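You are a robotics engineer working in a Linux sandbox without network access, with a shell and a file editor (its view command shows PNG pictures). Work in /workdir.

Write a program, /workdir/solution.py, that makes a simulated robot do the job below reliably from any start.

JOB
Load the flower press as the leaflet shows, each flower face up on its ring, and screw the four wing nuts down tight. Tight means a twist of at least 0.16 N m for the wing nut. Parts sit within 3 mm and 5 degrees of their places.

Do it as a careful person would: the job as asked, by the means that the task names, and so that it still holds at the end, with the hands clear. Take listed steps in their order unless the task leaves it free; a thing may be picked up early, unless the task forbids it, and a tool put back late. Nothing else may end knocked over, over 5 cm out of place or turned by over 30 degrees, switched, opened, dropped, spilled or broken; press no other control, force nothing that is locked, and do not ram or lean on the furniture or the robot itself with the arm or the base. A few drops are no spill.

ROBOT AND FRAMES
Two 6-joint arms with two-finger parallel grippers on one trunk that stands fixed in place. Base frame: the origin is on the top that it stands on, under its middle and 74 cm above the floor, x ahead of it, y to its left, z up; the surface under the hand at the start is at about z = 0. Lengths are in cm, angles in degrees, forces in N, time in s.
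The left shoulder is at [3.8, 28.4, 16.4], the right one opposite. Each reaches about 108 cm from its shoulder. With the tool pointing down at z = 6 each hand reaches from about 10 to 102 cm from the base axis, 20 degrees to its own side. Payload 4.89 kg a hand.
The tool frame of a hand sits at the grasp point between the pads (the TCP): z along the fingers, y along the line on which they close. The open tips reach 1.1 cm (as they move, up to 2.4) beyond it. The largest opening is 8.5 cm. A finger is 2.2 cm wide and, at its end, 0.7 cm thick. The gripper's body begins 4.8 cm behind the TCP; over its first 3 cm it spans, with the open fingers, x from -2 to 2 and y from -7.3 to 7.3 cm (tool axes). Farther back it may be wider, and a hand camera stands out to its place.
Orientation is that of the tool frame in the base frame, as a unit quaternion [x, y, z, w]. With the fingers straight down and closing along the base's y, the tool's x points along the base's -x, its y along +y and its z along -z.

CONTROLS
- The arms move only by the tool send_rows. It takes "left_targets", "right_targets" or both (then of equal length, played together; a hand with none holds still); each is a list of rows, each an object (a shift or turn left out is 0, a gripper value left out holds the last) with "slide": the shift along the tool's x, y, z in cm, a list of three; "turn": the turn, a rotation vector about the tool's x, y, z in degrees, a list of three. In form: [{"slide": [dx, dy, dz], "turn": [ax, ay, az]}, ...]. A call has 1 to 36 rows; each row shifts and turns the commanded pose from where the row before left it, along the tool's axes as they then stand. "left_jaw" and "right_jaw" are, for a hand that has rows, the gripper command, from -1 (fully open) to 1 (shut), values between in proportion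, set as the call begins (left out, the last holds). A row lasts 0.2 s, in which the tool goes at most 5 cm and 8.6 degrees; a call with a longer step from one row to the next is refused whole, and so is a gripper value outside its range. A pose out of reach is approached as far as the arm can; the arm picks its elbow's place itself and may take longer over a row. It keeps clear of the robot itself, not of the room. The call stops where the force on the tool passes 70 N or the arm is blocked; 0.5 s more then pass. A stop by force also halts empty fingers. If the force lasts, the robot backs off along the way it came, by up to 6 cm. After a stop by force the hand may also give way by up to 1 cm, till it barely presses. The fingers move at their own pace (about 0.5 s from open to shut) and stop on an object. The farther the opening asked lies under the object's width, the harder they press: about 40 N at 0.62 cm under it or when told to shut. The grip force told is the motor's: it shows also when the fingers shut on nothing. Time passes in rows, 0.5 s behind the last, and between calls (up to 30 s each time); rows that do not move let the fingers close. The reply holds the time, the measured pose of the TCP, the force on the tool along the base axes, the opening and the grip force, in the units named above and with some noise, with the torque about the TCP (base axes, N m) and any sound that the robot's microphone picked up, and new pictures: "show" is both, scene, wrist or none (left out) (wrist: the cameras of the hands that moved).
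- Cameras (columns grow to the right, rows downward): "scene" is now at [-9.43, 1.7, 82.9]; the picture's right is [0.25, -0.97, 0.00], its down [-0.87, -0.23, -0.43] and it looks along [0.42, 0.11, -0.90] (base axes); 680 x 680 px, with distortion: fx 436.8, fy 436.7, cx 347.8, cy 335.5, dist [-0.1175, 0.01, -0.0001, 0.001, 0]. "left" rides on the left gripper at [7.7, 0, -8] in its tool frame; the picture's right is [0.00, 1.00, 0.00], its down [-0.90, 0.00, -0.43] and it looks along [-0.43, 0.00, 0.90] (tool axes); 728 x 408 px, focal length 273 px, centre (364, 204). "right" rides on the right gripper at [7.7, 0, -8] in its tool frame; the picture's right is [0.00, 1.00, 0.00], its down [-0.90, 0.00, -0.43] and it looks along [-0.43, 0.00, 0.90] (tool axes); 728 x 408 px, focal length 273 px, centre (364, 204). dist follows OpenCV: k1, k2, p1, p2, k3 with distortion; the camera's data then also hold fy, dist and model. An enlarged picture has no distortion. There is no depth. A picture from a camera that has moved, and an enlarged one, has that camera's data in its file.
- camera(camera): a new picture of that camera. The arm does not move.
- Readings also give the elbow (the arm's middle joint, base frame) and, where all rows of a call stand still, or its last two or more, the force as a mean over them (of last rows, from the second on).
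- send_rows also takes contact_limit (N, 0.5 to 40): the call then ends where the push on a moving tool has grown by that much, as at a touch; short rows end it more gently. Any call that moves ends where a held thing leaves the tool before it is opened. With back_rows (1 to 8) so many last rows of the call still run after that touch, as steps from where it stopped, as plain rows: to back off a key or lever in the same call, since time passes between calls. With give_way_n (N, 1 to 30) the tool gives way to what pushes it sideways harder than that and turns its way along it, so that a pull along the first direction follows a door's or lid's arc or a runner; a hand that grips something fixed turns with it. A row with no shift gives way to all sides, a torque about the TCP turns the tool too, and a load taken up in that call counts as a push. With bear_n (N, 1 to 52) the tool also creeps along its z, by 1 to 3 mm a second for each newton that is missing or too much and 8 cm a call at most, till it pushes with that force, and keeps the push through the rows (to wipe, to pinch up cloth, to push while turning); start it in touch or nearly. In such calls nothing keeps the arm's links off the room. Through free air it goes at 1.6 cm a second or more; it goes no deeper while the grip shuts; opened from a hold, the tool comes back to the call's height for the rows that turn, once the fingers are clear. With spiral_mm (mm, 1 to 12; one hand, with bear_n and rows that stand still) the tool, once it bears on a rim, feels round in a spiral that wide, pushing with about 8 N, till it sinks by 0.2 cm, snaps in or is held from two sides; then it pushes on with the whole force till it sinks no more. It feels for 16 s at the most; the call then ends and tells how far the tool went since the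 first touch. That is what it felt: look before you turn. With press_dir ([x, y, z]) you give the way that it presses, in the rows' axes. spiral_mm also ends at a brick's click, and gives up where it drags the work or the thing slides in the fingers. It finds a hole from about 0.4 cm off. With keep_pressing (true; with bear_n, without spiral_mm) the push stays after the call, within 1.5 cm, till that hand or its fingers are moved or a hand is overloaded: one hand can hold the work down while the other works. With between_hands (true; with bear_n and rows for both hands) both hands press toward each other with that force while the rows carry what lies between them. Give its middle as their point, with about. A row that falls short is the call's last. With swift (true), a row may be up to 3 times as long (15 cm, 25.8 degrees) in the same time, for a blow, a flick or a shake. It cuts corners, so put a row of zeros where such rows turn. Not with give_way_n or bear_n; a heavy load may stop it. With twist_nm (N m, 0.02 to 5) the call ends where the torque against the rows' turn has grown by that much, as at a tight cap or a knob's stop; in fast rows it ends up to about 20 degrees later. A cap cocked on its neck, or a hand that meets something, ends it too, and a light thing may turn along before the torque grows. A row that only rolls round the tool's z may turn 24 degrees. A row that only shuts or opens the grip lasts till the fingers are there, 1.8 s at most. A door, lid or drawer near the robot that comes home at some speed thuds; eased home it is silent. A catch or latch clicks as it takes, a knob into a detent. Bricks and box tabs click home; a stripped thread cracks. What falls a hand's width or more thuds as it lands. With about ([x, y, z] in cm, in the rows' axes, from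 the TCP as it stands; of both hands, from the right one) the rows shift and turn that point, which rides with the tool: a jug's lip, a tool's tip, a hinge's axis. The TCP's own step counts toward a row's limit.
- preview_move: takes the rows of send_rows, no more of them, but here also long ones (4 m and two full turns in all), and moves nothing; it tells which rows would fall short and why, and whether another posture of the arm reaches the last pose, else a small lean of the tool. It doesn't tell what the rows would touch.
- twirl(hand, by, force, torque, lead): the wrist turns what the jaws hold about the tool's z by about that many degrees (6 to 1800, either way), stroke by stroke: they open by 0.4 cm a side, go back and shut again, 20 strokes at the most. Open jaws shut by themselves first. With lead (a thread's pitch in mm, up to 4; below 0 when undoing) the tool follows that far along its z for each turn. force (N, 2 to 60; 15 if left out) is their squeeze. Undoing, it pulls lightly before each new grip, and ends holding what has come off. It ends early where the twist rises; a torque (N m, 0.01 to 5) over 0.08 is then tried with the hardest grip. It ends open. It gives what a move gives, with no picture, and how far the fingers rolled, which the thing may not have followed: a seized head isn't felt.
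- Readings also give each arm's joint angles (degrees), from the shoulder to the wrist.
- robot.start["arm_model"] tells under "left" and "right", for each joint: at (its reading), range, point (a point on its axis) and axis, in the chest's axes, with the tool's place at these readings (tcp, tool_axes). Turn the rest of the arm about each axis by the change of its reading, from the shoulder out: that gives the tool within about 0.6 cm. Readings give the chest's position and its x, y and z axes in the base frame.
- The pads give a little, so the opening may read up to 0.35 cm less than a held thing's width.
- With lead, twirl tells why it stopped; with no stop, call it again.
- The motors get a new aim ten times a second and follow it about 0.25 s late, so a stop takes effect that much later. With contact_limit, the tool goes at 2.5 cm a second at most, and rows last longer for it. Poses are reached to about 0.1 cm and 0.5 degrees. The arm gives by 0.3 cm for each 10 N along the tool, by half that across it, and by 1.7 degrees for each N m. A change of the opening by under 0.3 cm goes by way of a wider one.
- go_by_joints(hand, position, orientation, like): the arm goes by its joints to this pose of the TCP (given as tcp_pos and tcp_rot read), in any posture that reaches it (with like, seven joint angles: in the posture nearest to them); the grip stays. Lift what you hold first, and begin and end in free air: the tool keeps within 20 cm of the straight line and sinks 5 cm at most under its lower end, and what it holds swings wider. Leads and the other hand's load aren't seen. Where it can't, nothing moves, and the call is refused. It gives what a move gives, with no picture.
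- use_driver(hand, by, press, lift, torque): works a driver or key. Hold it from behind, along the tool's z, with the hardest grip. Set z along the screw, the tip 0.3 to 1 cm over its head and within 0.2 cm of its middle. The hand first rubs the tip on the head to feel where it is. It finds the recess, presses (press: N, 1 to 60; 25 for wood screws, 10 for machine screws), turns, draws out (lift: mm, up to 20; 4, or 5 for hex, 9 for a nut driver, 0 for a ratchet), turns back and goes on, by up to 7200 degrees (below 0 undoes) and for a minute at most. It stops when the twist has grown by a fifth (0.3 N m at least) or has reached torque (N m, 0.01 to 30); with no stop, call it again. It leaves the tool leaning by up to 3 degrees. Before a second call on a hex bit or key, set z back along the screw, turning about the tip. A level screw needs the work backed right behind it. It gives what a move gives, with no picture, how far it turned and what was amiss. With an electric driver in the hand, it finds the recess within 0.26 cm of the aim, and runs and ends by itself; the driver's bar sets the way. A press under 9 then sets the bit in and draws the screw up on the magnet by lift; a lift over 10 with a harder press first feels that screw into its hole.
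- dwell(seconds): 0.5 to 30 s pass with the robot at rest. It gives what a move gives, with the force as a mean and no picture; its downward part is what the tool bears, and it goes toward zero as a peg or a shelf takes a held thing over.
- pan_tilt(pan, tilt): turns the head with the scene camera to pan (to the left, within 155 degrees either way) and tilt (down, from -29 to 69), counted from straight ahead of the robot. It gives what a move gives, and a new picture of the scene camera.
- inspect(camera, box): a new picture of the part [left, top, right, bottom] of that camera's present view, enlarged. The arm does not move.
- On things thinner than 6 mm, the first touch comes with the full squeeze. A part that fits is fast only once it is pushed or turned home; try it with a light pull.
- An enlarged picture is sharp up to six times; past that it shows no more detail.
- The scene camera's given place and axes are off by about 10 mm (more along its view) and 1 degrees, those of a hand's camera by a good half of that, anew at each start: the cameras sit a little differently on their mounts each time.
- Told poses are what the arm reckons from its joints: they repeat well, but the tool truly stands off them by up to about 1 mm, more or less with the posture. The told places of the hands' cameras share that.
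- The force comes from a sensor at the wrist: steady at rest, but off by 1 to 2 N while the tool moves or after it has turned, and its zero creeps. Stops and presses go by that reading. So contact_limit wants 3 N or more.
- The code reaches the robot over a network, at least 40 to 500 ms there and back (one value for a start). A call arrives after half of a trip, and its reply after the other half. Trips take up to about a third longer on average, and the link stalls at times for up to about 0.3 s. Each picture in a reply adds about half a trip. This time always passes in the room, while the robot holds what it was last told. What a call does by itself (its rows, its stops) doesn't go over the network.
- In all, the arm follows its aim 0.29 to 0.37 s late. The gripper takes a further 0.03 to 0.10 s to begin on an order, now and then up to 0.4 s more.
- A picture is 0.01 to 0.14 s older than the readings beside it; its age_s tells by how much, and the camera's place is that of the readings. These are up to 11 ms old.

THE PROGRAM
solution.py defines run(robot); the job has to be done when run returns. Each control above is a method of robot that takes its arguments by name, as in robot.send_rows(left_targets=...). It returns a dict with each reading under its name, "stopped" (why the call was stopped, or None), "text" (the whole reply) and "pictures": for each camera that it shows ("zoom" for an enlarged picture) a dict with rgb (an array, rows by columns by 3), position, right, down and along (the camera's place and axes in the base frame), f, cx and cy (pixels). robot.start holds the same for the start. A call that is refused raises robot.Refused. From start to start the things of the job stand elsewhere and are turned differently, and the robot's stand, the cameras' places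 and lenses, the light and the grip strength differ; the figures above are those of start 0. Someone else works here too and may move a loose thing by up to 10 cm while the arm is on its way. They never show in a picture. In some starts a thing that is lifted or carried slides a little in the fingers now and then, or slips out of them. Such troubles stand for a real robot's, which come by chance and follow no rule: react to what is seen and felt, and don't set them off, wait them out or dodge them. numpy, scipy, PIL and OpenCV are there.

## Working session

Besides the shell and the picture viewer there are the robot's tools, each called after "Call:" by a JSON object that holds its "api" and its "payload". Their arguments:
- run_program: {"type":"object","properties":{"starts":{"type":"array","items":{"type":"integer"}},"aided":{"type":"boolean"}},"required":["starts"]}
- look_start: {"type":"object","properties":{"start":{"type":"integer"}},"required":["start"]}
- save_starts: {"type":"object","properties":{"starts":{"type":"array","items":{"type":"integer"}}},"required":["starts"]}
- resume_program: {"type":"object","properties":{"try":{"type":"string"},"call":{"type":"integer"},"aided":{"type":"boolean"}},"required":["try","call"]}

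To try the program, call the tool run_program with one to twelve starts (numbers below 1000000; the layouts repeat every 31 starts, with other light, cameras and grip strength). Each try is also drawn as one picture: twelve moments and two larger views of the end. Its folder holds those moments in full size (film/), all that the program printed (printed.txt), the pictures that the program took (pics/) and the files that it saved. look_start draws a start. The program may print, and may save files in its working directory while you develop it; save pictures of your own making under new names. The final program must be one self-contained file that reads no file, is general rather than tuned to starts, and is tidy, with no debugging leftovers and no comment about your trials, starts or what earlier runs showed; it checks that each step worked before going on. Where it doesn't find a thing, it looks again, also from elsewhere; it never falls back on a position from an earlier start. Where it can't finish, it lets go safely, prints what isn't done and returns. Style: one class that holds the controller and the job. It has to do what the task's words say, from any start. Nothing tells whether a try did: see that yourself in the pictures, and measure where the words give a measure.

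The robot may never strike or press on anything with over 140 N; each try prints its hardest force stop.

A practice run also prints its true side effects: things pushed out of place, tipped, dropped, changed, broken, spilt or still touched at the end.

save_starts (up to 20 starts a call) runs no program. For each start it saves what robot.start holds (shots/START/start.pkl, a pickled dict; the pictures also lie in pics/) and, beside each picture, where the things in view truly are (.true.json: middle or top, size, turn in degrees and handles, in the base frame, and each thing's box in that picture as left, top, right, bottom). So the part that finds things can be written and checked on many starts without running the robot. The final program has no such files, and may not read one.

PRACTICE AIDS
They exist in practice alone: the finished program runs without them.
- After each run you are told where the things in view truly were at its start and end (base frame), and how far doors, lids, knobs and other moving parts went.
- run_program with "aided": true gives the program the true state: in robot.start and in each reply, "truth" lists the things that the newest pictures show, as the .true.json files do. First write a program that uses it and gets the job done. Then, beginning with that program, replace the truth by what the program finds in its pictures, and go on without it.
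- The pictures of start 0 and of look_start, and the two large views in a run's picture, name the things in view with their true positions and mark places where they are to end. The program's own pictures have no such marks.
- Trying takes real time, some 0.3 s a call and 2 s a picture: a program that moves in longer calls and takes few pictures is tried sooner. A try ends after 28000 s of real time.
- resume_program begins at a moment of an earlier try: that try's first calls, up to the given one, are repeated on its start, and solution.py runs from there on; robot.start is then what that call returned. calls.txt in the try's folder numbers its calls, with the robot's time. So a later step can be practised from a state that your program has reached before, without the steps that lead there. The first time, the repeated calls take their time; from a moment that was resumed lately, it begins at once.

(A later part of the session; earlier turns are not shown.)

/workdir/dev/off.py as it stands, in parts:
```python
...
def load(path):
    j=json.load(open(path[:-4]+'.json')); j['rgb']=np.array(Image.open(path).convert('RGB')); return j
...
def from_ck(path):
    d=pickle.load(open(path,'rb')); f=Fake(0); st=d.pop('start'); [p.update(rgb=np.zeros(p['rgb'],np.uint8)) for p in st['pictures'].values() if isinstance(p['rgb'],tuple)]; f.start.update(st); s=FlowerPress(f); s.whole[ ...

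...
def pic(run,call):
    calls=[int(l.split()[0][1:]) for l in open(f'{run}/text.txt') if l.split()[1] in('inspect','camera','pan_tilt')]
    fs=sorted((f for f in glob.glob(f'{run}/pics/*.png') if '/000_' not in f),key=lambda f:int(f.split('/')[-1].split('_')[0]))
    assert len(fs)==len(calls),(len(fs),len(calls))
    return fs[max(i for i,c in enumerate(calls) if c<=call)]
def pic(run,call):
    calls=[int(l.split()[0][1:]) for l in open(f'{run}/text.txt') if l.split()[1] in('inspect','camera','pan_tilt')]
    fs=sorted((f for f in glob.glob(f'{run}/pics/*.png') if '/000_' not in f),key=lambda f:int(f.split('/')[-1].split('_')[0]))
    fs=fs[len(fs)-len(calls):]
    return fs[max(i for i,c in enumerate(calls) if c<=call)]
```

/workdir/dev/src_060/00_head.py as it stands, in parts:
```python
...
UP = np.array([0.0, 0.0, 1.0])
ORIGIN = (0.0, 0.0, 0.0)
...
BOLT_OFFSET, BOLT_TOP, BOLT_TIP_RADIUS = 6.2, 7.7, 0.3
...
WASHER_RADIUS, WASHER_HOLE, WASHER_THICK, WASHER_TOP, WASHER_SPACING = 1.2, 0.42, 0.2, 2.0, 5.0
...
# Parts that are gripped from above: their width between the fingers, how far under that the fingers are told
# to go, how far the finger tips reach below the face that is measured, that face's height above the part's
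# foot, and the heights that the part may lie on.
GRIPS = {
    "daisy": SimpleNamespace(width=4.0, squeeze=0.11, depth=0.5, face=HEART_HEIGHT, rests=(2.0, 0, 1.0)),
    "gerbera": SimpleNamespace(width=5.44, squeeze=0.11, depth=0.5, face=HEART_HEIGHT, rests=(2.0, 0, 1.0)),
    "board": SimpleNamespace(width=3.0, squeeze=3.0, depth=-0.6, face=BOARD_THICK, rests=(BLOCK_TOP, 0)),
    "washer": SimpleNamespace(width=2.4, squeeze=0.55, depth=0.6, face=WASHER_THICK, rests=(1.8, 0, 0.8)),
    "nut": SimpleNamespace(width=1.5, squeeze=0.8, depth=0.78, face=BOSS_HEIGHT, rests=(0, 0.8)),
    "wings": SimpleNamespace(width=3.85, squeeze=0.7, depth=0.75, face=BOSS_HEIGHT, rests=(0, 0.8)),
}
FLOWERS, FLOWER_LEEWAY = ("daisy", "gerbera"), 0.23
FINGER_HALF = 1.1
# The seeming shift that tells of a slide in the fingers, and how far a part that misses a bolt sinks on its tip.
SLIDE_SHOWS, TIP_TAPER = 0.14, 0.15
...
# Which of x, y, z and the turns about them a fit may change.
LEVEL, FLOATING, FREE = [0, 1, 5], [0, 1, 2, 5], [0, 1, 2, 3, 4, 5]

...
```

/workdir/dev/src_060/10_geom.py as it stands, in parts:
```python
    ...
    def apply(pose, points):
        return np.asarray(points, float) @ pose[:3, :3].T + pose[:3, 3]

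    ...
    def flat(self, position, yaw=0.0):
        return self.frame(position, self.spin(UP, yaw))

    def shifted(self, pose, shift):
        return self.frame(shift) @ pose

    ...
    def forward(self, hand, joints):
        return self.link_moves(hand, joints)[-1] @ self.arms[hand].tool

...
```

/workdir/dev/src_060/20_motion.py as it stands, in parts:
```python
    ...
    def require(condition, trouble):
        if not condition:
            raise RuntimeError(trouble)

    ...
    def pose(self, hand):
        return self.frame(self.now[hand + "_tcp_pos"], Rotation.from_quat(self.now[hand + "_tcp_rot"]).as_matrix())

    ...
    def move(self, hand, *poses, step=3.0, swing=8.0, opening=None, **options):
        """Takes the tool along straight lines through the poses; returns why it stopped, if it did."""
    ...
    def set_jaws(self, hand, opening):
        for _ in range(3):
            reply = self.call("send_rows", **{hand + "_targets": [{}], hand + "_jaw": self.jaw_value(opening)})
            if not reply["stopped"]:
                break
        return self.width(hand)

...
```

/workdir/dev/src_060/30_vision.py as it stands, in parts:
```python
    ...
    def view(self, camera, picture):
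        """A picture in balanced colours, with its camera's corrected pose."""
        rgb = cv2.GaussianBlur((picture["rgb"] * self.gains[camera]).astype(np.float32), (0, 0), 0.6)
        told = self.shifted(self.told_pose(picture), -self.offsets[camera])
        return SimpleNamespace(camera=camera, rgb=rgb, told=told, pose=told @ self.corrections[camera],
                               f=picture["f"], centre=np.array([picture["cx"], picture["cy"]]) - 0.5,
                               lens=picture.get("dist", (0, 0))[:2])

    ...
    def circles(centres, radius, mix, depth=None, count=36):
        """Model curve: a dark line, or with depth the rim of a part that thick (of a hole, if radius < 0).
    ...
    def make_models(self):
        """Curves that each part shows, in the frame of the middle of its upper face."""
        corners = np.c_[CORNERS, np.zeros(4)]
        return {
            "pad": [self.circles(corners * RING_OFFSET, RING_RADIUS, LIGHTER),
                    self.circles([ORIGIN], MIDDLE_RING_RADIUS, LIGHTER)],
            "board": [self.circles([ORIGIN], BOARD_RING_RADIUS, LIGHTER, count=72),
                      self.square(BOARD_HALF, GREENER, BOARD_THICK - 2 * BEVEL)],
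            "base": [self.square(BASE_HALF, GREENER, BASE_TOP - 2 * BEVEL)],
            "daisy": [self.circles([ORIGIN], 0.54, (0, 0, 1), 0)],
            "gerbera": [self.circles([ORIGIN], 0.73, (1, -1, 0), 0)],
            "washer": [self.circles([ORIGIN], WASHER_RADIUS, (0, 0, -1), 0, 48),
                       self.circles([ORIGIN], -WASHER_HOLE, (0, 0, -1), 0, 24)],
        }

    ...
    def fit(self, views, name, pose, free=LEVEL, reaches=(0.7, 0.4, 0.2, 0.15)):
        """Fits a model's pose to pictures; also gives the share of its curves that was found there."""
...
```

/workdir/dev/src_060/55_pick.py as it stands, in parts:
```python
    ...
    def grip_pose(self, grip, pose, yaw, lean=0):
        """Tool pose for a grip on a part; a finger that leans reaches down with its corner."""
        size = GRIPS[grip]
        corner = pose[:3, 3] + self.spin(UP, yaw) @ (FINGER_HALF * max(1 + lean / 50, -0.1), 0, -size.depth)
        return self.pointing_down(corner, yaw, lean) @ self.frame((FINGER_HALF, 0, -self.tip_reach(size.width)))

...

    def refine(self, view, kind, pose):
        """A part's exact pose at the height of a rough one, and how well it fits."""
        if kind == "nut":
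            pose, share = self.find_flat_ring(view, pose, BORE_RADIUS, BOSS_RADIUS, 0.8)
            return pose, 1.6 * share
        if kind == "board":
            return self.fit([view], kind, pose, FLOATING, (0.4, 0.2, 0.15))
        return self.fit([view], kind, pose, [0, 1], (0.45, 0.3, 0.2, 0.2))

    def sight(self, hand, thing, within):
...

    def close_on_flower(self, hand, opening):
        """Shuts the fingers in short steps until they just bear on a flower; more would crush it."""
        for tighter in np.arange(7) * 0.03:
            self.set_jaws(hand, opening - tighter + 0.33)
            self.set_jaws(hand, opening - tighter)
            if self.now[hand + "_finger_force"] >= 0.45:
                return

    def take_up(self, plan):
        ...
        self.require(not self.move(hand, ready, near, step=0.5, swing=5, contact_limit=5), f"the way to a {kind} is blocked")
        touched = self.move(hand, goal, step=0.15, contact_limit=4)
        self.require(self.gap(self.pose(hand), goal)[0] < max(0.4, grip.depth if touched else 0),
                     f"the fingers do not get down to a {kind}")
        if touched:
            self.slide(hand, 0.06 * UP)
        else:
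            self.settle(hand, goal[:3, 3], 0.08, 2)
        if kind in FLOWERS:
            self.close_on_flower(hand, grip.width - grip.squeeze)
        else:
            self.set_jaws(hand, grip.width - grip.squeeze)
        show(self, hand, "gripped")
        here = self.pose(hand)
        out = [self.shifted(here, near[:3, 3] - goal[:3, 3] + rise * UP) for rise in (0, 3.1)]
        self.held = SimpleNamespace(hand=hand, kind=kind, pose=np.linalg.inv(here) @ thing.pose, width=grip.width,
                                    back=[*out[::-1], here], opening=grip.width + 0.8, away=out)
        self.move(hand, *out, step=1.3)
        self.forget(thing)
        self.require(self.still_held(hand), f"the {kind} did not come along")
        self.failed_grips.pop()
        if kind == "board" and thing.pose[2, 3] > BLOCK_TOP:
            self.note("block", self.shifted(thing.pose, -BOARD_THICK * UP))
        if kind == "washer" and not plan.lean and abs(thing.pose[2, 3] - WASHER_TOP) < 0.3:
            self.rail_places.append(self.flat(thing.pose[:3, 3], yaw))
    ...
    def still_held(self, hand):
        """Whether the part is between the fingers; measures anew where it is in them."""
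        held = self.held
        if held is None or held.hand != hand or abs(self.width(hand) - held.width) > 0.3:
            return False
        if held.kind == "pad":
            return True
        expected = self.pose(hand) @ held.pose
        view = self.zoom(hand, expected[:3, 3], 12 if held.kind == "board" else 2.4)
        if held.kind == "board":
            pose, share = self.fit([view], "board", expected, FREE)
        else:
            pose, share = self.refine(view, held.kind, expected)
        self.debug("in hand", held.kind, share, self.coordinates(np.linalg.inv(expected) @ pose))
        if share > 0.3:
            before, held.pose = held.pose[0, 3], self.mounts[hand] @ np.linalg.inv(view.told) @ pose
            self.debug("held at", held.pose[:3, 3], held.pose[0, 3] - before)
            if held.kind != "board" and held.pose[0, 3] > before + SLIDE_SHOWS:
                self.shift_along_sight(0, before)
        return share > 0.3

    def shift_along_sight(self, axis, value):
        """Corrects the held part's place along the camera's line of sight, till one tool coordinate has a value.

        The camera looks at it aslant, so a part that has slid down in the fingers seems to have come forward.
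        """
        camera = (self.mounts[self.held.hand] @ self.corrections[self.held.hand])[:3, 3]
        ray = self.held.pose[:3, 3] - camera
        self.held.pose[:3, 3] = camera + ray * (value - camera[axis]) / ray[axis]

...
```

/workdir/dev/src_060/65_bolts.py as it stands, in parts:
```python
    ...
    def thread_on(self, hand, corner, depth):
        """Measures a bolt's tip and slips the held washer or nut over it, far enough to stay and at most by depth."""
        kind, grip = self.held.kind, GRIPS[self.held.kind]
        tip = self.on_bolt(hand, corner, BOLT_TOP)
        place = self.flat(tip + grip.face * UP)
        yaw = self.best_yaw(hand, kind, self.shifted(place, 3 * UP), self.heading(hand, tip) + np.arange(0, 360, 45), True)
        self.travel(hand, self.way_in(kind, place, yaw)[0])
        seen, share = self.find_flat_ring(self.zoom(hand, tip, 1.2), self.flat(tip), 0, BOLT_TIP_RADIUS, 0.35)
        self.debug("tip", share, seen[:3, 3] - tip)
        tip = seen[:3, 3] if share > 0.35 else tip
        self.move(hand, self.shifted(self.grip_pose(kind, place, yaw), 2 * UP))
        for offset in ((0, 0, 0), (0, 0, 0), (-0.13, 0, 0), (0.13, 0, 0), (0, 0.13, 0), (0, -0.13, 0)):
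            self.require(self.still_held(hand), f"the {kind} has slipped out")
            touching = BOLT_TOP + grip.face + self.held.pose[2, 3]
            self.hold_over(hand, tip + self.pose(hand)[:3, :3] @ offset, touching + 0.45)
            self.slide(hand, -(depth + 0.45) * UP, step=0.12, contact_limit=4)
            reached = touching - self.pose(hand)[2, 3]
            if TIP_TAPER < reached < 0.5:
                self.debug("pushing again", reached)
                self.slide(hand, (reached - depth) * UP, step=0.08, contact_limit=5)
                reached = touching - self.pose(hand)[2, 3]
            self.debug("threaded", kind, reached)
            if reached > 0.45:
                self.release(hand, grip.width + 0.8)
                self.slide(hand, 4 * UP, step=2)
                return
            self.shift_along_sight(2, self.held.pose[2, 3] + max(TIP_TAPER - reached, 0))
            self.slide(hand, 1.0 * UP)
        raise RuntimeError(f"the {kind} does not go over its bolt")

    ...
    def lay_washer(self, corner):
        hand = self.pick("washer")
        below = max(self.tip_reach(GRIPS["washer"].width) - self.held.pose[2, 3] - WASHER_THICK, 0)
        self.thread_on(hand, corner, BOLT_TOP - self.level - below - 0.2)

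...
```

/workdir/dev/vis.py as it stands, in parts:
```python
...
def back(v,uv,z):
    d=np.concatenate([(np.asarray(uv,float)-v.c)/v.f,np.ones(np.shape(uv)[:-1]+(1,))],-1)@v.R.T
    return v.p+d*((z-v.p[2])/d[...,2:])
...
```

```bash
cd /workdir; python3 - <<'P'
def sub(f,a,b):
    t=open(f).read(); assert t.count(a)==1,(f,a,t.count(a)); open(f,'w').write(t.replace(a,b))
H='src/00_head.py'
sub(H,'''# to go, how far the finger tips reach below the face that is measured, that face's height above the part's
# foot, and the heights that the part may lie on.''','''# to go, the force in N that a gentle grip must reach, how far the finger tips reach below the face that is
# measured, that face's height above the part's foot, and the heights that the part may lie on.''')
sub(H,'width=4.0, squeeze=0.11, ','width=4.0, squeeze=0.11, gentle=0.45, ')
sub(H,'width=5.44, squeeze=0.11, ','width=5.44, squeeze=0.11, gentle=0.45, ')
sub(H,'squeeze=3.0, ','squeeze=3.0, gentle=0, ')
sub(H,'squeeze=0.55, depth=0.6, ','squeeze=0.15, gentle=2.3, depth=0.85, ')
sub(H,'squeeze=0.8, depth=0.78','squeeze=0.8, gentle=0, depth=0.8')
sub(H,'squeeze=0.7, ','squeeze=0.7, gentle=0, ')
sub(H,'FLOWERS, FLOWER_LEEWAY = ("daisy", "gerbera"), 0.23\nFINGER_HALF = 1.1','FINGER_HALF, FLOWER_LEEWAY = 1.1, 0.23')
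sub(H,'LEVEL, FLOATING, FREE = [0, 1, 5], [0, 1, 2, 5], [0, 1, 2, 3, 4, 5]','LEVEL, FLOATING, TIPPING, FREE = [0, 1, 5], [0, 1, 2, 5], [0, 1, 3, 4], [0, 1, 2, 3, 4, 5]')
V='src/30_vision.py'
sub(V,'''            "washer": [self.circles([ORIGIN], WASHER_RADIUS, (0, 0, -1), 0, 48),
                       self.circles([ORIGIN], -WASHER_HOLE, (0, 0, -1), 0, 24)],
''','''            **{name: [self.circles([ORIGIN], WASHER_RADIUS, mix, 0, 48), self.circles([ORIGIN], -WASHER_HOLE, mix, 0, 24)]
               for name, mix in (("washer", (0, 0, -1)), ("dark washer", (1, 0, -1)))},
''')
K='src/55_pick.py'
sub(K,'''    def refine(self, view, kind, pose):
        """A part's exact pose at the height of a rough one, and how well it fits."""''','''    def refine(self, view, kind, pose, free=(0, 1)):
        """A part's exact pose at the height of a rough one, and how well it fits; a washer may mirror the dark hand."""''')
sub(K,'''        return self.fit([view], kind, pose, [0, 1], (0.45, 0.3, 0.2, 0.2))
''','''        fitted = self.fit([view], kind, pose, list(free), (0.45, 0.3, 0.2, 0.2))
        if kind == "washer" and fitted[1] < 0.6:
            return max(fitted, self.fit([view], "dark washer", pose, list(free), (0.45, 0.3, 0.2, 0.2)), key=lambda fit: fit[1])
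        return fitted
''')
sub(K,'''    def close_on_flower(self, hand, opening):
        """Shuts the fingers in short steps until they just bear on a flower; more would crush it."""
        for tighter in np.arange(7) * 0.03:
            self.set_jaws(hand, opening - tighter + 0.33)
            self.set_jaws(hand, opening - tighter)
            if self.now[hand + "_finger_force"] >= 0.45:
                return
''','''    def close_on(self, hand, grip):
        """Shuts the fingers on a part and gives the opening asked for.

        A gentle grip grows in short steps, since a firm one crushes a flower and tips a washer.
        """
        for opening in grip.width - grip.squeeze - np.arange(7) * 0.03:
            if grip.gentle:
                self.set_jaws(hand, opening + 0.33)
            self.set_jaws(hand, opening)
            if self.now[hand + "_finger_force"] >= grip.gentle:
                break
        return opening
''')
sub(K,'''        if kind in FLOWERS:
            self.close_on_flower(hand, grip.width - grip.squeeze)
        else:
            self.set_jaws(hand, grip.width - grip.squeeze)
''','''        asked = self.close_on(hand, grip)
''')
sub(K,"back=[*out[::-1], here], opening=grip.width + 0.8, away=out)","asked=asked, back=[*out[::-1], here], opening=grip.width + 0.8, away=out)")
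sub(K,"            pose, share = self.refine(view, held.kind, expected)\n","            pose, share = self.refine(view, held.kind, expected, TIPPING if held.kind == \"washer\" else (0, 1))\n")
sub(K,'''            if held.kind != "board" and held.pose[0, 3] > before + SLIDE_SHOWS:
''','''            shift = held.pose[0, 3] - before
            if held.kind != "board" and (1.4 * abs(shift) if held.kind == "washer" else shift) > SLIDE_SHOWS:
''')
sub(K,"so a part that has slid down in the fingers seems to have come forward.","so a part that has slid down or up in the fingers seems to have gone forward or back.")
B='src/65_bolts.py'
sub(B,'''        self.move(hand, self.shifted(self.grip_pose(kind, place, yaw), 2 * UP))
''','''        self.move(hand, self.shifted(self.grip_pose(kind, place, yaw), 2 * UP))
        self.set_jaws(hand, self.held.asked - 0.35)
''')
sub(B,'''            touching = BOLT_TOP''','''            self.require((self.pose(hand) @ self.held.pose)[2, 2] > np.cos(np.radians(9)), f"the {kind} has tipped in the fingers")
            touching = BOLT_TOP''')
sub(B,"BOLT_TOP - self.level - below - 0.2)","max(BOLT_TOP - self.level - below - 0.15, 0.6))")
P
grep -n "FLOWERS" src/*.py
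cat > dev/o15.py <<'P'
exec(open('/workdir/dev/off.py').read())
for run,call,guess in (('060_start42',490,(-0.35,0,1.85)),('060_start104',541,(-0.35,0,1.85)),('060_start135',457,(-0.35,0,1.85)),('060_start36',464,(0.02,0.05,1.74)),('060_start36',458,(0.02,0.05,1.74)),('060_start42',521,(-0.62,0,2.06)),('060_start42',548,(0,0,1.75))):
    s=from_ck(glob.glob(f'runs/{run}/ck_s7_*')[0])
    v=s.view('right',load(pic('runs/'+run,call))); tool=v.told@np.linalg.inv(s.mounts['right'])
    p,sh=s.refine(v,'washer',s.flat(s.apply(tool,guess)),TIPPING)
    print(run,call,round(sh,2),s.apply(np.linalg.inv(tool),p[:3,3]),np.degrees(np.arccos(p[2,2])).round(1))
P
python3 dev/o15.py
```

```text
060_start42 490 0.83 [-0.26 -0.02  1.88] 3.1
060_start104 541 0.86 [-0.21  0.01  1.9 ] 2.5
060_start135 457 0.83 [-0.16 -0.05  1.92] 3.2
060_start36 464 0.71 [-0.15  0.04  1.73] 11.9
060_start36 458 0.94 [0.03 0.05 1.74] 3.6
060_start42 521 0.99 [-0.62 -0.01  2.06] 4.9
060_start42 548 0.0 [0.   0.   1.75] 0.0
```

```bash
cd /workdir; for x in "104:head camera does not" "94:no clear way" "72:is blocked" "94:not where" "67:not where" "65:not where"; do n=${x%%:*}; echo "== $x"; grep -v 'preview\|brass\|held at' runs/060_start$n/log.txt | grep -m1 -B5 -A4 "SETBACK.*${x#*:}" | cut -c1-200; done; grep -h readings runs/060_*/log.txt | cut -c1-100; grep -h "rings" runs/060_*/log.txt | grep -v "(0.0" | sed 's/np.float64//g' | cut -c1-200
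```

```text
== 104:head camera does not
[120s #96] [('pot', 65, 38), ('leaflet', 53, -25), ('wall', 73, -26), ('stack', 31, -17), ('bolts', 31, -17), ('pad', 47, 9), ('pad', 16, 20), ('board', 30, -35), ('daisy', 46, -15), ('daisy', 46, -7)
[120s #96] checkpoint s1
[120s #97] plan 1.21 right [46.96  8.57] 1 270 -179.759
[132s #101] close 0.928 [46.77  8.65  3.2   0.    0.   28.82]
[147s #109] head sees 0.394
[147s #109] SETBACK the head camera does not see the held pad
[168s #121] plan 1.206 right [48.16  6.28] 1 270 -179.759
[175s #124] close 0.9 [48.13  6.36  3.2   0.    0.   28.26]
[190s #132] head sees 0.972
[190s #132] grip change [0.48 0.04 0.   0.   0.   0.04]
== 94:no clear way
[515s #318] grip change [ 0.01 -0.    0.   -0.    0.    0.06]
[517s #319] down right [30.53, -3.34, 12.41] F [0.2, 0.1, 0.2] T [-0.08, 0.01, 0.0] w 0.68 39.2 
[525s #323] head sees 0.956
[525s #323] laid pad [ 0.11  0.01 -0.26  0.2  -0.05 -0.1 ]
[525s #323] checkpoint s6
[525s #323] SETBACK the right hand has no clear way to [ 36. -45.  40.]
[538s #332] pick board right [ 17.9  -13.1    3.86] board 60 0 1.5 0
[543s #335] sight board 0.822 [ 17.81 -13.14   3.82] 71.645
[546s #338] sight board 0.908 [ 17.78 -13.15   3.82] 71.591
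[546s #338] locate board [ 17.81 -13.14   3.76] miss 0.013
== 72:is blocked
[759s #599] threaded nut 0.527
[764s #606] pick nut right [20.71 -5.66  1.  ] wings 177.258 -20 0.504 0
[769s #609] sight nut 1.014 [20.79 -5.92  1.  ] 65.667
[771s #612] sight nut 0.936 [20.79 -5.92  1.  ] 65.667
[771s #612] locate nut [20.79 -5.92  1.  ] miss 0.0
[775s #615] SETBACK the way to a nut is blocked
[786s #627] pick nut right [20.79 -5.92  1.  ] nut 245.667 -20 0.463 0
[795s #630] sight nut 0.993 [20.79 -5.93  1.  ] 67.528
[797s #633] sight nut 0.884 [20.81 -5.9   1.  ] 69.075
[797s #633] locate nut [20.8  -5.92  0.91] miss 0.004
== 94:not where
[758s #473] threaded washer 1.111
[765s #479] bolts [np.float64(0.0), np.float64(0.01), np.float64(0.01), np.float64(0.01)]
[765s #479] checkpoint s8
[768s #484] pick nut right [ 34.01 -16.28   1.  ] nut 324.815 0 1.5 0
[775s #487] sight nut 0.945 [ 34.16 -16.48   1.  ] 147.832
[778s #490] SETBACK a nut is not where it was
[794s #502] pick nut right [ 12.02 -30.13   1.  ] nut 82.668 -35 1.5 0
[801s #505] sight nut 0.925 [ 11.93 -30.75   1.  ] 90.899
[804s #508] sight nut 0.925 [ 11.95 -30.73   1.  ] 89.63
[804s #508] locate nut [ 11.93 -30.71   1.08] miss 0.023
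== 67:not where
[624s #474] pick nut right [ 35.85 -45.5    1.  ] nut 340.315 0 1.5 0
[630s #477] sight nut 0.744 [ 35.74 -46.13   1.  ] -154.616
[632s #480] sight nut 0.048 [ 35.31 -46.24   1.  ] -154.616
[632s #480] sight nut 0.048 [ 35.31 -46.24   1.  ] -154.616
[632s #480] sight nut 0.047 [ 34.61 -46.05   1.8 ] -154.616
[632s #480] SETBACK a nut is not where it was
[646s #492] pick nut right [ 42.21 -39.51   1.  ] nut 63.645 0 1.5 0
[651s #495] sight nut 0.785 [ 42.37 -38.41   1.  ] 52.414
[653s #498] sight nut 0.921 [ 42.54 -38.06   1.  ] 53.236
[653s #498] locate nut [ 42.38 -38.45   1.79] miss 0.014
== 65:not where
[806s #540] tip 0.887 [-0.05  0.    0.  ]
[808s #542] in hand nut 0.81 [-0.03 -0.06  0.    0.   -0.    0.  ]
[815s #545] threaded nut 0.641
[826s #554] pick nut right [ 31.97 -41.82   1.  ] nut 83.316 0 0.602 0
[830s #557] sight nut 0.981 [ 31.94 -42.53   1.  ] 81.886
[833s #560] SETBACK a nut is not where it was
[865s #575] pick nut left [ 14.11 -20.09   1.  ] nut 340.956 0 1.5 90
[872s #578] sight nut 0.904 [ 14.1  -20.01   1.  ] 173.62
[875s #581] sight nut 0.822 [ 14.06 -20.     1.  ] 168.659
[875s #581] locate nut [ 14.1  -20.01   0.94] miss 0.005
[41s #39] readings right [-0.    0.06 -0.01  0.03 -0.07] 0.02
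[95s #81] readings left [-0.07 -0.05  0.01 -0.08  0.02] 0.028
[46s #39] readings right [-0.05 -0.03  0.02 -0.03  0.01] 0.019
[106s #81] readings left [0.11 0.02 0.02 0.07 0.02] 0.011
[40s #39] readings right [-0.01  0.01 -0.   -0.04  0.  ] 0.019
[90s #85] readings left [ 0.04 -0.08  0.01  0.03  0.06] 0.021
[42s #39] readings right [ 0.03 -0.01  0.01  0.04  0.02] 0.017
[92s #81] readings left [ 0.01  0.09  0.01 -0.01 -0.07] 0.013
[55s #39] readings right [-0.    0.03 -0.01  0.01 -0.05] 0.03
[123s #85] readings left [-0.04 -0.04  0.01 -0.06  0.01] 0.023
[48s #39] readings right [ 0.02 -0.01 -0.01  0.01 -0.03] 0.019
[109s #85] readings left [-0.04 -0.02 -0.   -0.07  0.04] 0.03
[55s #39] readings right [-0.02 -0.01  0.04  0.01  0.02] 0.024
[121s #85] readings left [0.04 0.02 0.03 0.04 0.  ] 0.032
[46s #39] readings right [-0.01  0.01 -0.01 -0.03 -0.01] 0.018
[103s #85] readings left [ 0.01 -0.07  0.02  0.01  0.08] 0.015
[42s #39] readings right [ 0.04  0.02  0.    0.04 -0.01] 0.013
[95s #85] readings left [-0.03 -0.01  0.01 -0.03 -0.02] 0.014
[58s #39] readings right [ 0.04  0.03  0.03  0.03 -0.02] 0.024
[131s #85] readings left [-0.04  0.06  0.   -0.03 -0.04] 0.024
[361s #295] rings 0.9 [-0.07 -0.02  0.    0.    0.    0.39] [((1.0), [-0.02, 0.08]), ((1.0), [-0.05, -0.03]), ((1.0), [0.04, 0.03]), ((1.0), [-0.01, -0.01])]
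[470s #386] rings 0.85 [-0.09 -0.06  0.    0.    0.    0.02] [((1.0), [0.05, 0.09])]
[323s #245] rings 0.911 [-0.03  0.    0.    0.    0.    0.09] [((1.0), [-0.1, 0.02]), ((1.0), [0.04, 0.04]), ((1.0), [-0.12, -0.02]), ((1.0), [-0.01, -0.08])]
[412s #305] rings 0.883 [-0.12  0.01  0.    0.    0.   -0.01] [((1.0), [-0.02, 0.06])]
[289s #279] rings 0.917 [-0.13  0.    0.    0.    0.   -0.11] [((1.0), [-0.1, 0.01]), ((1.0), [0.04, 0.06]), ((1.0), [-0.02, 0.04]), ((0.94), [-0.03, 0.0])]
[356s #336] rings 0.872 [-0.03  0.14  0.    0.    0.   -0.43] [((1.0), [-0.05, -0.01])]
[273s #241] rings 0.906 [-0.09 -0.01  0.    0.    0.    0.31] [((1.0), [-0.03, 0.05]), ((1.0), [-0.03, 0.06]), ((1.0), [-0.02, 0.0]), ((1.0), [0.03, -0.02])]
[349s #300] rings 0.867 [-0.09 -0.01  0.    0.    0.   -0.07] [((1.0), [-0.15, -0.13])]
[374s #330] rings 0.883 [ 0.02  0.03  0.    0.    0.   -0.07] [((1.0), [0.08, -0.03])]
[356s #244] rings 0.911 [-0.02  0.01  0.    0.    0.    0.08] [((1.0), [-0.02, -0.01]), ((1.0), [0.07, 0.0]), ((1.0), [-0.06, 0.05]), ((1.0), [-0.0, 0.07])]
[452s #304] rings 0.856 [-0.06  0.02  0.    0.    0.   -0.01] [((1.0), [-0.04, 0.01])]
[320s #244] rings 0.911 [0.02 0.21 0.   0.   0.   0.12] [((1.0), [0.04, 0.08]), ((1.0), [-0.06, -0.0]), ((1.0), [0.02, 0.02]), ((1.0), [-0.04, 0.03])]
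[394s #301] rings 0.872 [-0.02  0.12  0.    0.    0.   -0.1 ] [((1.0), [-0.13, 0.05])]
[355s #245] rings 0.894 [0.04 0.01 0.   0.   0.   0.13] [((0.94), [0.02, -0.07]), ((1.0), [-0.06, 0.12]), ((1.0), [0.06, 0.08]), ((1.0), [-0.09, 0.04])]
[454s #303] rings 0.861 [-0.04  0.    0.    0.    0.    0.03] [((1.0), [0.01, -0.06])]
[309s #248] rings 0.917 [ 0.01  0.08  0.    0.    0.   -0.1 ] [((1.0), [-0.04, 0.0]), ((1.0), [0.04, 0.07]), ((1.0), [0.04, -0.01]), ((1.0), [-0.0, -0.12])]
[384s #305] rings 0.867 [ 0.04 -0.03  0.    0.    0.    0.01] [((1.0), [0.06, 0.05])]
[282s #248] rings 0.939 [ 0.1   0.01  0.    0.    0.   -0.2 ] [((1.0), [0.06, 0.03]), ((1.0), [-0.1, -0.02]), ((1.0), [-0.12, -0.14]), ((1.0), [-0.05, 0.01])]
[348s #303] rings 0.867 [-0.03  0.09  0.    0.    0.   -0.07] [((1.0), [0.05, -0.05])]
[382s #244] rings 0.911 [-0.06  0.02  0.    0.    0.    0.18] [((1.0), [-0.02, -0.06]), ((1.0), [0.07, 0.01]), ((1.0), [-0.02, -0.02]), ((1.0), [0.02, -0.01])]
[476s #300] rings 0.872 [ 0.    0.02  0.    0.    0.   -0.08] [((1.0), [-0.05, -0.1])]
```

```bash
cd /workdir; ls; ls src dev | head -150; wc -l src/*.py; cat dev/mk.sh; cat dev/final.py
```

```text
__pycache__
dev
pics
runs
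shots
solution.py
src
start0
dev:
b1.py
b2.py
b3.py
b4.py
b5.py
b6.py
b7.py
b8.py
b9.py
bench.py
e1.py
e10.py
e11.py
e12.py
e13.py
e14.py
e15.py
e16.py
e17.py
e18.py
e19.py
e2.py
e20.py
e21.py
e3.py
e4.py
e5.py
e6.py
e60.py
e61.py
e7.py
e70.py
e71.py
e72.py
e73.py
e74.py
e8.py
e9.py
final.py
full.py
hooks.py
lib.py
m1.py
m2.py
m3.py
mk.sh
mont.py
o1.py
o10.py
o11.py
o12.py
o13.py
o14.py
o15.py
o2.py
o3.py
o4.py
o5.py
o6.py
o7.py
o8.py
o9.py
off.py
pm.py
res.py
solution_058.py
solution_060.py
src_052
src_057
src_058
src_060
t1.py
vis.py

src:
00_head.py
10_geom.py
15_clear.py
20_motion.py
30_vision.py
35_find.py
40_survey.py
50_pads.py
55_pick.py
60_board.py
65_bolts.py
80_job.py
   107 src/00_head.py
   138 src/10_geom.py
   196 src/15_clear.py
    95 src/20_motion.py
   208 src/30_vision.py
   137 src/35_find.py
   212 src/40_survey.py
   172 src/50_pads.py
   305 src/55_pick.py
    31 src/60_board.py
   142 src/65_bolts.py
    87 src/80_job.py
  1830 total
#!/bin/bash
# mk.sh experiment.py [checkpoint.pkl]
cat /workdir/src/[0-8]*.py /workdir/dev/hooks.py "$1" > /workdir/solution.py
if [ -n "$2" ]; then python3 - "$2" >> /workdir/solution.py <<'P'
import sys,pickle,base64,zlib
d=pickle.load(open(sys.argv[1],'rb'))
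for p in d['start']['pictures'].values(): p['rgb']=getattr(p['rgb'],'shape',p['rgb'])
print('BLOB=%r'%base64.b85encode(zlib.compress(pickle.dumps(d))).decode())
P
fi
python3 -m py_compile /workdir/solution.py
"""Builds the final solution.py from src, without the lines that serve development."""
import glob,re,sys
text=''.join(open(f).read() for f in sorted(glob.glob('/workdir/src/[0-8]*.py')))
lines=[l for l in text.splitlines() if not re.search(r'self\.debug\(|show\(self|checkpoint\(|"skip"',l)]
open(sys.argv[1] if len(sys.argv)>1 else '/workdir/solution.py','w').write('\n'.join(lines)+'\n')
```

```bash
cd /workdir; cat src/65_bolts.py
```

```text
    # ---------------------------------------------------- washers and nuts

    def on_bolt(self, hand, corner, height):
        return self.apply(self.press[hand], (*np.multiply(corner, BOLT_OFFSET), height - BASE_TOP))

    def thread_on(self, hand, corner, depth):
        """Measures a bolt's tip and slips the held washer or nut over it, far enough to stay and at most by depth."""
        kind, grip = self.held.kind, GRIPS[self.held.kind]
        tip = self.on_bolt(hand, corner, BOLT_TOP)
        place = self.flat(tip + grip.face * UP)
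        yaw = self.best_yaw(hand, kind, self.shifted(place, 3 * UP), self.heading(hand, tip) + np.arange(0, 360, 45), True)
        self.travel(hand, self.way_in(kind, place, yaw)[0])
        seen, share = self.find_flat_ring(self.zoom(hand, tip, 1.2), self.flat(tip), 0, BOLT_TIP_RADIUS, 0.35)
        self.debug("tip", share, seen[:3, 3] - tip)
        tip = seen[:3, 3] if share > 0.35 else tip
        self.move(hand, self.shifted(self.grip_pose(kind, place, yaw), 2 * UP))
        self.set_jaws(hand, self.held.asked - 0.35)
        for offset in ((0, 0, 0), (0, 0, 0), (-0.13, 0, 0), (0.13, 0, 0), (0, 0.13, 0), (0, -0.13, 0)):
            self.require(self.still_held(hand), f"the {kind} has slipped out")
            self.require((self.pose(hand) @ self.held.pose)[2, 2] > np.cos(np.radians(9)), f"the {kind} has tipped in the fingers")
            touching = BOLT_TOP + grip.face + self.held.pose[2, 3]
            self.hold_over(hand, tip + self.pose(hand)[:3, :3] @ offset, touching + 0.45)
            self.slide(hand, -(depth + 0.45) * UP, step=0.12, contact_limit=4)
            reached = touching - self.pose(hand)[2, 3]
            if TIP_TAPER < reached < 0.5:
                self.debug("pushing again", reached)
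                self.slide(hand, (reached - depth) * UP, step=0.08, contact_limit=5)
                reached = touching - self.pose(hand)[2, 3]
            self.debug("threaded", kind, reached)
            if reached > 0.45:
                self.release(hand, grip.width + 0.8)
                self.slide(hand, 4 * UP, step=2)
                return
            self.shift_along_sight(2, self.held.pose[2, 3] + max(TIP_TAPER - reached, 0))
            self.slide(hand, 1.0 * UP)
        raise RuntimeError(f"the {kind} does not go over its bolt")

    def bare_bolts(self):
        """Looks at the top board and gives the bolts that have no washer round them."""
        view = self.view_of_stack()
        places = {corner: self.on_bolt(self.busy, corner, self.level + WASHER_THICK) for corner in CROSSWISE}
        charts = {corner: self.chart(view, self.flat(place), 0.9, 0.05) for corner, place in places.items()}
        self.debug("bolts", [(chart.wood | chart.brown | chart.yellow).mean().round(2) for chart in charts.values()])
        self.note_strays(view, "washer", places.values(), 1.2)
        return [corner for corner, chart in charts.items() if (chart.wood | chart.brown | chart.yellow).mean() > 0.35]

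    def lay_washer(self, corner):
        hand = self.pick("washer")
        below = max(self.tip_reach(GRIPS["washer"].width) - self.held.pose[2, 3] - WASHER_THICK, 0)
        self.thread_on(hand, corner, max(BOLT_TOP - self.level - below - 0.15, 0.6))

    def bolts_without_nuts(self):
        """Looks at the top board and gives the bolts that have no nut on them."""
        view = self.view_of_stack()
        self.forget(*self.known("fitted nut"))
        places = {corner: self.on_bolt(self.busy, corner, BOLT_TOP) for corner in CROSSWISE}
        bare = []
        for corner, place in places.items():
            chart = self.chart(view, self.flat(place), 0.8, 0.05)
            self.debug("brass", chart.yellow.mean())
            if chart.yellow.mean() > 0.25:
                self.note("fitted nut", self.flat(place))
            else:
                bare.append(corner)
        self.note_strays(view, "nut", places.values(), 1.5)
        return bare

    def lay_nut(self, corner):
        self.thread_on(self.pick("nut"), corner, 1.0)

    def straddle(self, hand, nut, height):
        """Tool pose with a finger on either side of a nut's wings, and with room for the wrist to turn on."""
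        yaw = self.yaw_of(self.pose(hand)) + 180
        winding = self.winding(hand) + yaw - self.yaw_of(nut.pose)
        return self.pointing_down((*nut.pose[:2, 3], height), yaw + self.winding(hand) - self.wrap(winding + 35, 180) + 35)

    def stroke(self, hand, briskly):
        """Turns the wrist to the end of its stroke; True, with the fingers open, if the nut came tight on the way.

        The sensor's zero wanders as the wrist turns, so the twist is taken against a reading with the fingers open.
        """
        if briskly:
            self.roll(hand, STROKE_END - self.winding(hand), 16, twist_nm=0.2)
        twists = [self.now[hand + "_torque"][2]]
        while (winding := self.winding(hand)) < STROKE_END - 4:
            step = 8 if twists[-1] - min(twists[-5:]) < 0.08 and twists[-1] - min(twists) < 0.16 else 3
            stopped = self.roll(hand, step)
            self.require("left the tool" in stopped if stopped else self.winding(hand) > winding + 0.3,
                         "the hand is stopped while it turns a nut")
            twists.append(self.now[hand + "_torque"][2])
            if twists[-1] - min(twists) >= AIMED_TWIST:
                self.set_jaws(hand, CLEAR_OF_WINGS)
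                self.debug("probe", self.winding(hand), np.array(twists[-9:]), self.now[hand + "_torque"][2])
                twists = [self.now[hand + "_torque"][2], twists[-1]]
                if twists[1] - twists[0] >= AIMED_TWIST:
                    return True
                self.set_jaws(hand, ASTRIDE_WINGS)
        return False

    def hand_for_nut(self, place):
        """A hand whose wrist has room to turn both ways over a place; gets the other one out of its way."""
        for self.swing, hand in product(SWINGS, sorted(self.arms, key=lambda hand: hand != self.busy)):
            middle = self.pointing_down(place, self.heading(hand, place))
            joints = self.inverse(hand, middle)
            if joints is None:
                continue
            turns = np.linspace(-STROKE_END - 30, STROKE_END + 10, 9) - self.winding(hand, joints)
            poses = [self.nudged(middle, (0, 0, 0, 0, 0, turn)) for turn in turns]
            if self.clearance(hand, poses, CLEAR_OF_WINGS, (self.stack, self.bolts, "parked", *self.known("fitted nut"))) > 0:
                self.take_over(hand)
                if self.way_to(hand, self.shifted(poses[0], 4 * UP), *poses):
                    return hand
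        raise RuntimeError("no hand has room to turn a nut")

    def screw_down(self, corner):
        """Pushes a nut round by its wings, half a turn at a time, until it is tight on its washer."""
        if corner in self.bolts_without_nuts():
            self.lay_nut(corner)
        seated = self.level + WASHER_THICK + BOSS_HEIGHT
        height = seated + 0.15 + self.tip_reach(ASTRIDE_WINGS)
        hand = self.hand_for_nut(self.on_bolt(self.busy, corner, height))
        nut = SimpleNamespace(kind="nut", pose=self.flat(self.on_bolt(hand, corner, BOLT_TOP + 0.2)))
        yaws = self.heading(hand, nut.pose[:3, 3]) + np.arange(0, 360, 45)
        self.locate(hand, nut, "nut", self.best_yaw(hand, "nut", self.shifted(nut.pose, 3 * UP), yaws, True))
        start = self.straddle(hand, nut, height)
        self.travel(hand, self.shifted(start, 3.5 * UP), ASTRIDE_WINGS)
        self.set_jaws(hand, ASTRIDE_WINGS)
        self.require(not self.move(hand, start, step=0.5, contact_limit=5), "the way to a nut's wings is blocked")
        to_go = nut.pose[2, 3] - seated
        while True:
            self.settle(hand, start[:3, 3], 0.08, 3)
            if self.stroke(hand, to_go > 0.19):
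                break
            self.debug("stroke", to_go, self.winding(hand), self.pose(hand)[:3, 3], self.width(hand), self.now[hand + "_torque"][2])
            to_go -= THREAD_PITCH / 2
            self.require(to_go > -0.4, "a nut turns without getting tight")
            self.set_jaws(hand, CLEAR_OF_WINGS)
            self.require(not self.roll(hand, -2 * STROKE_END), "the hand is stopped while it turns back")
            self.set_jaws(hand, ASTRIDE_WINGS)
        self.slide(hand, 4 * UP, step=2)
        self.require(to_go < 0.3, "a nut is stuck above its washer")
```

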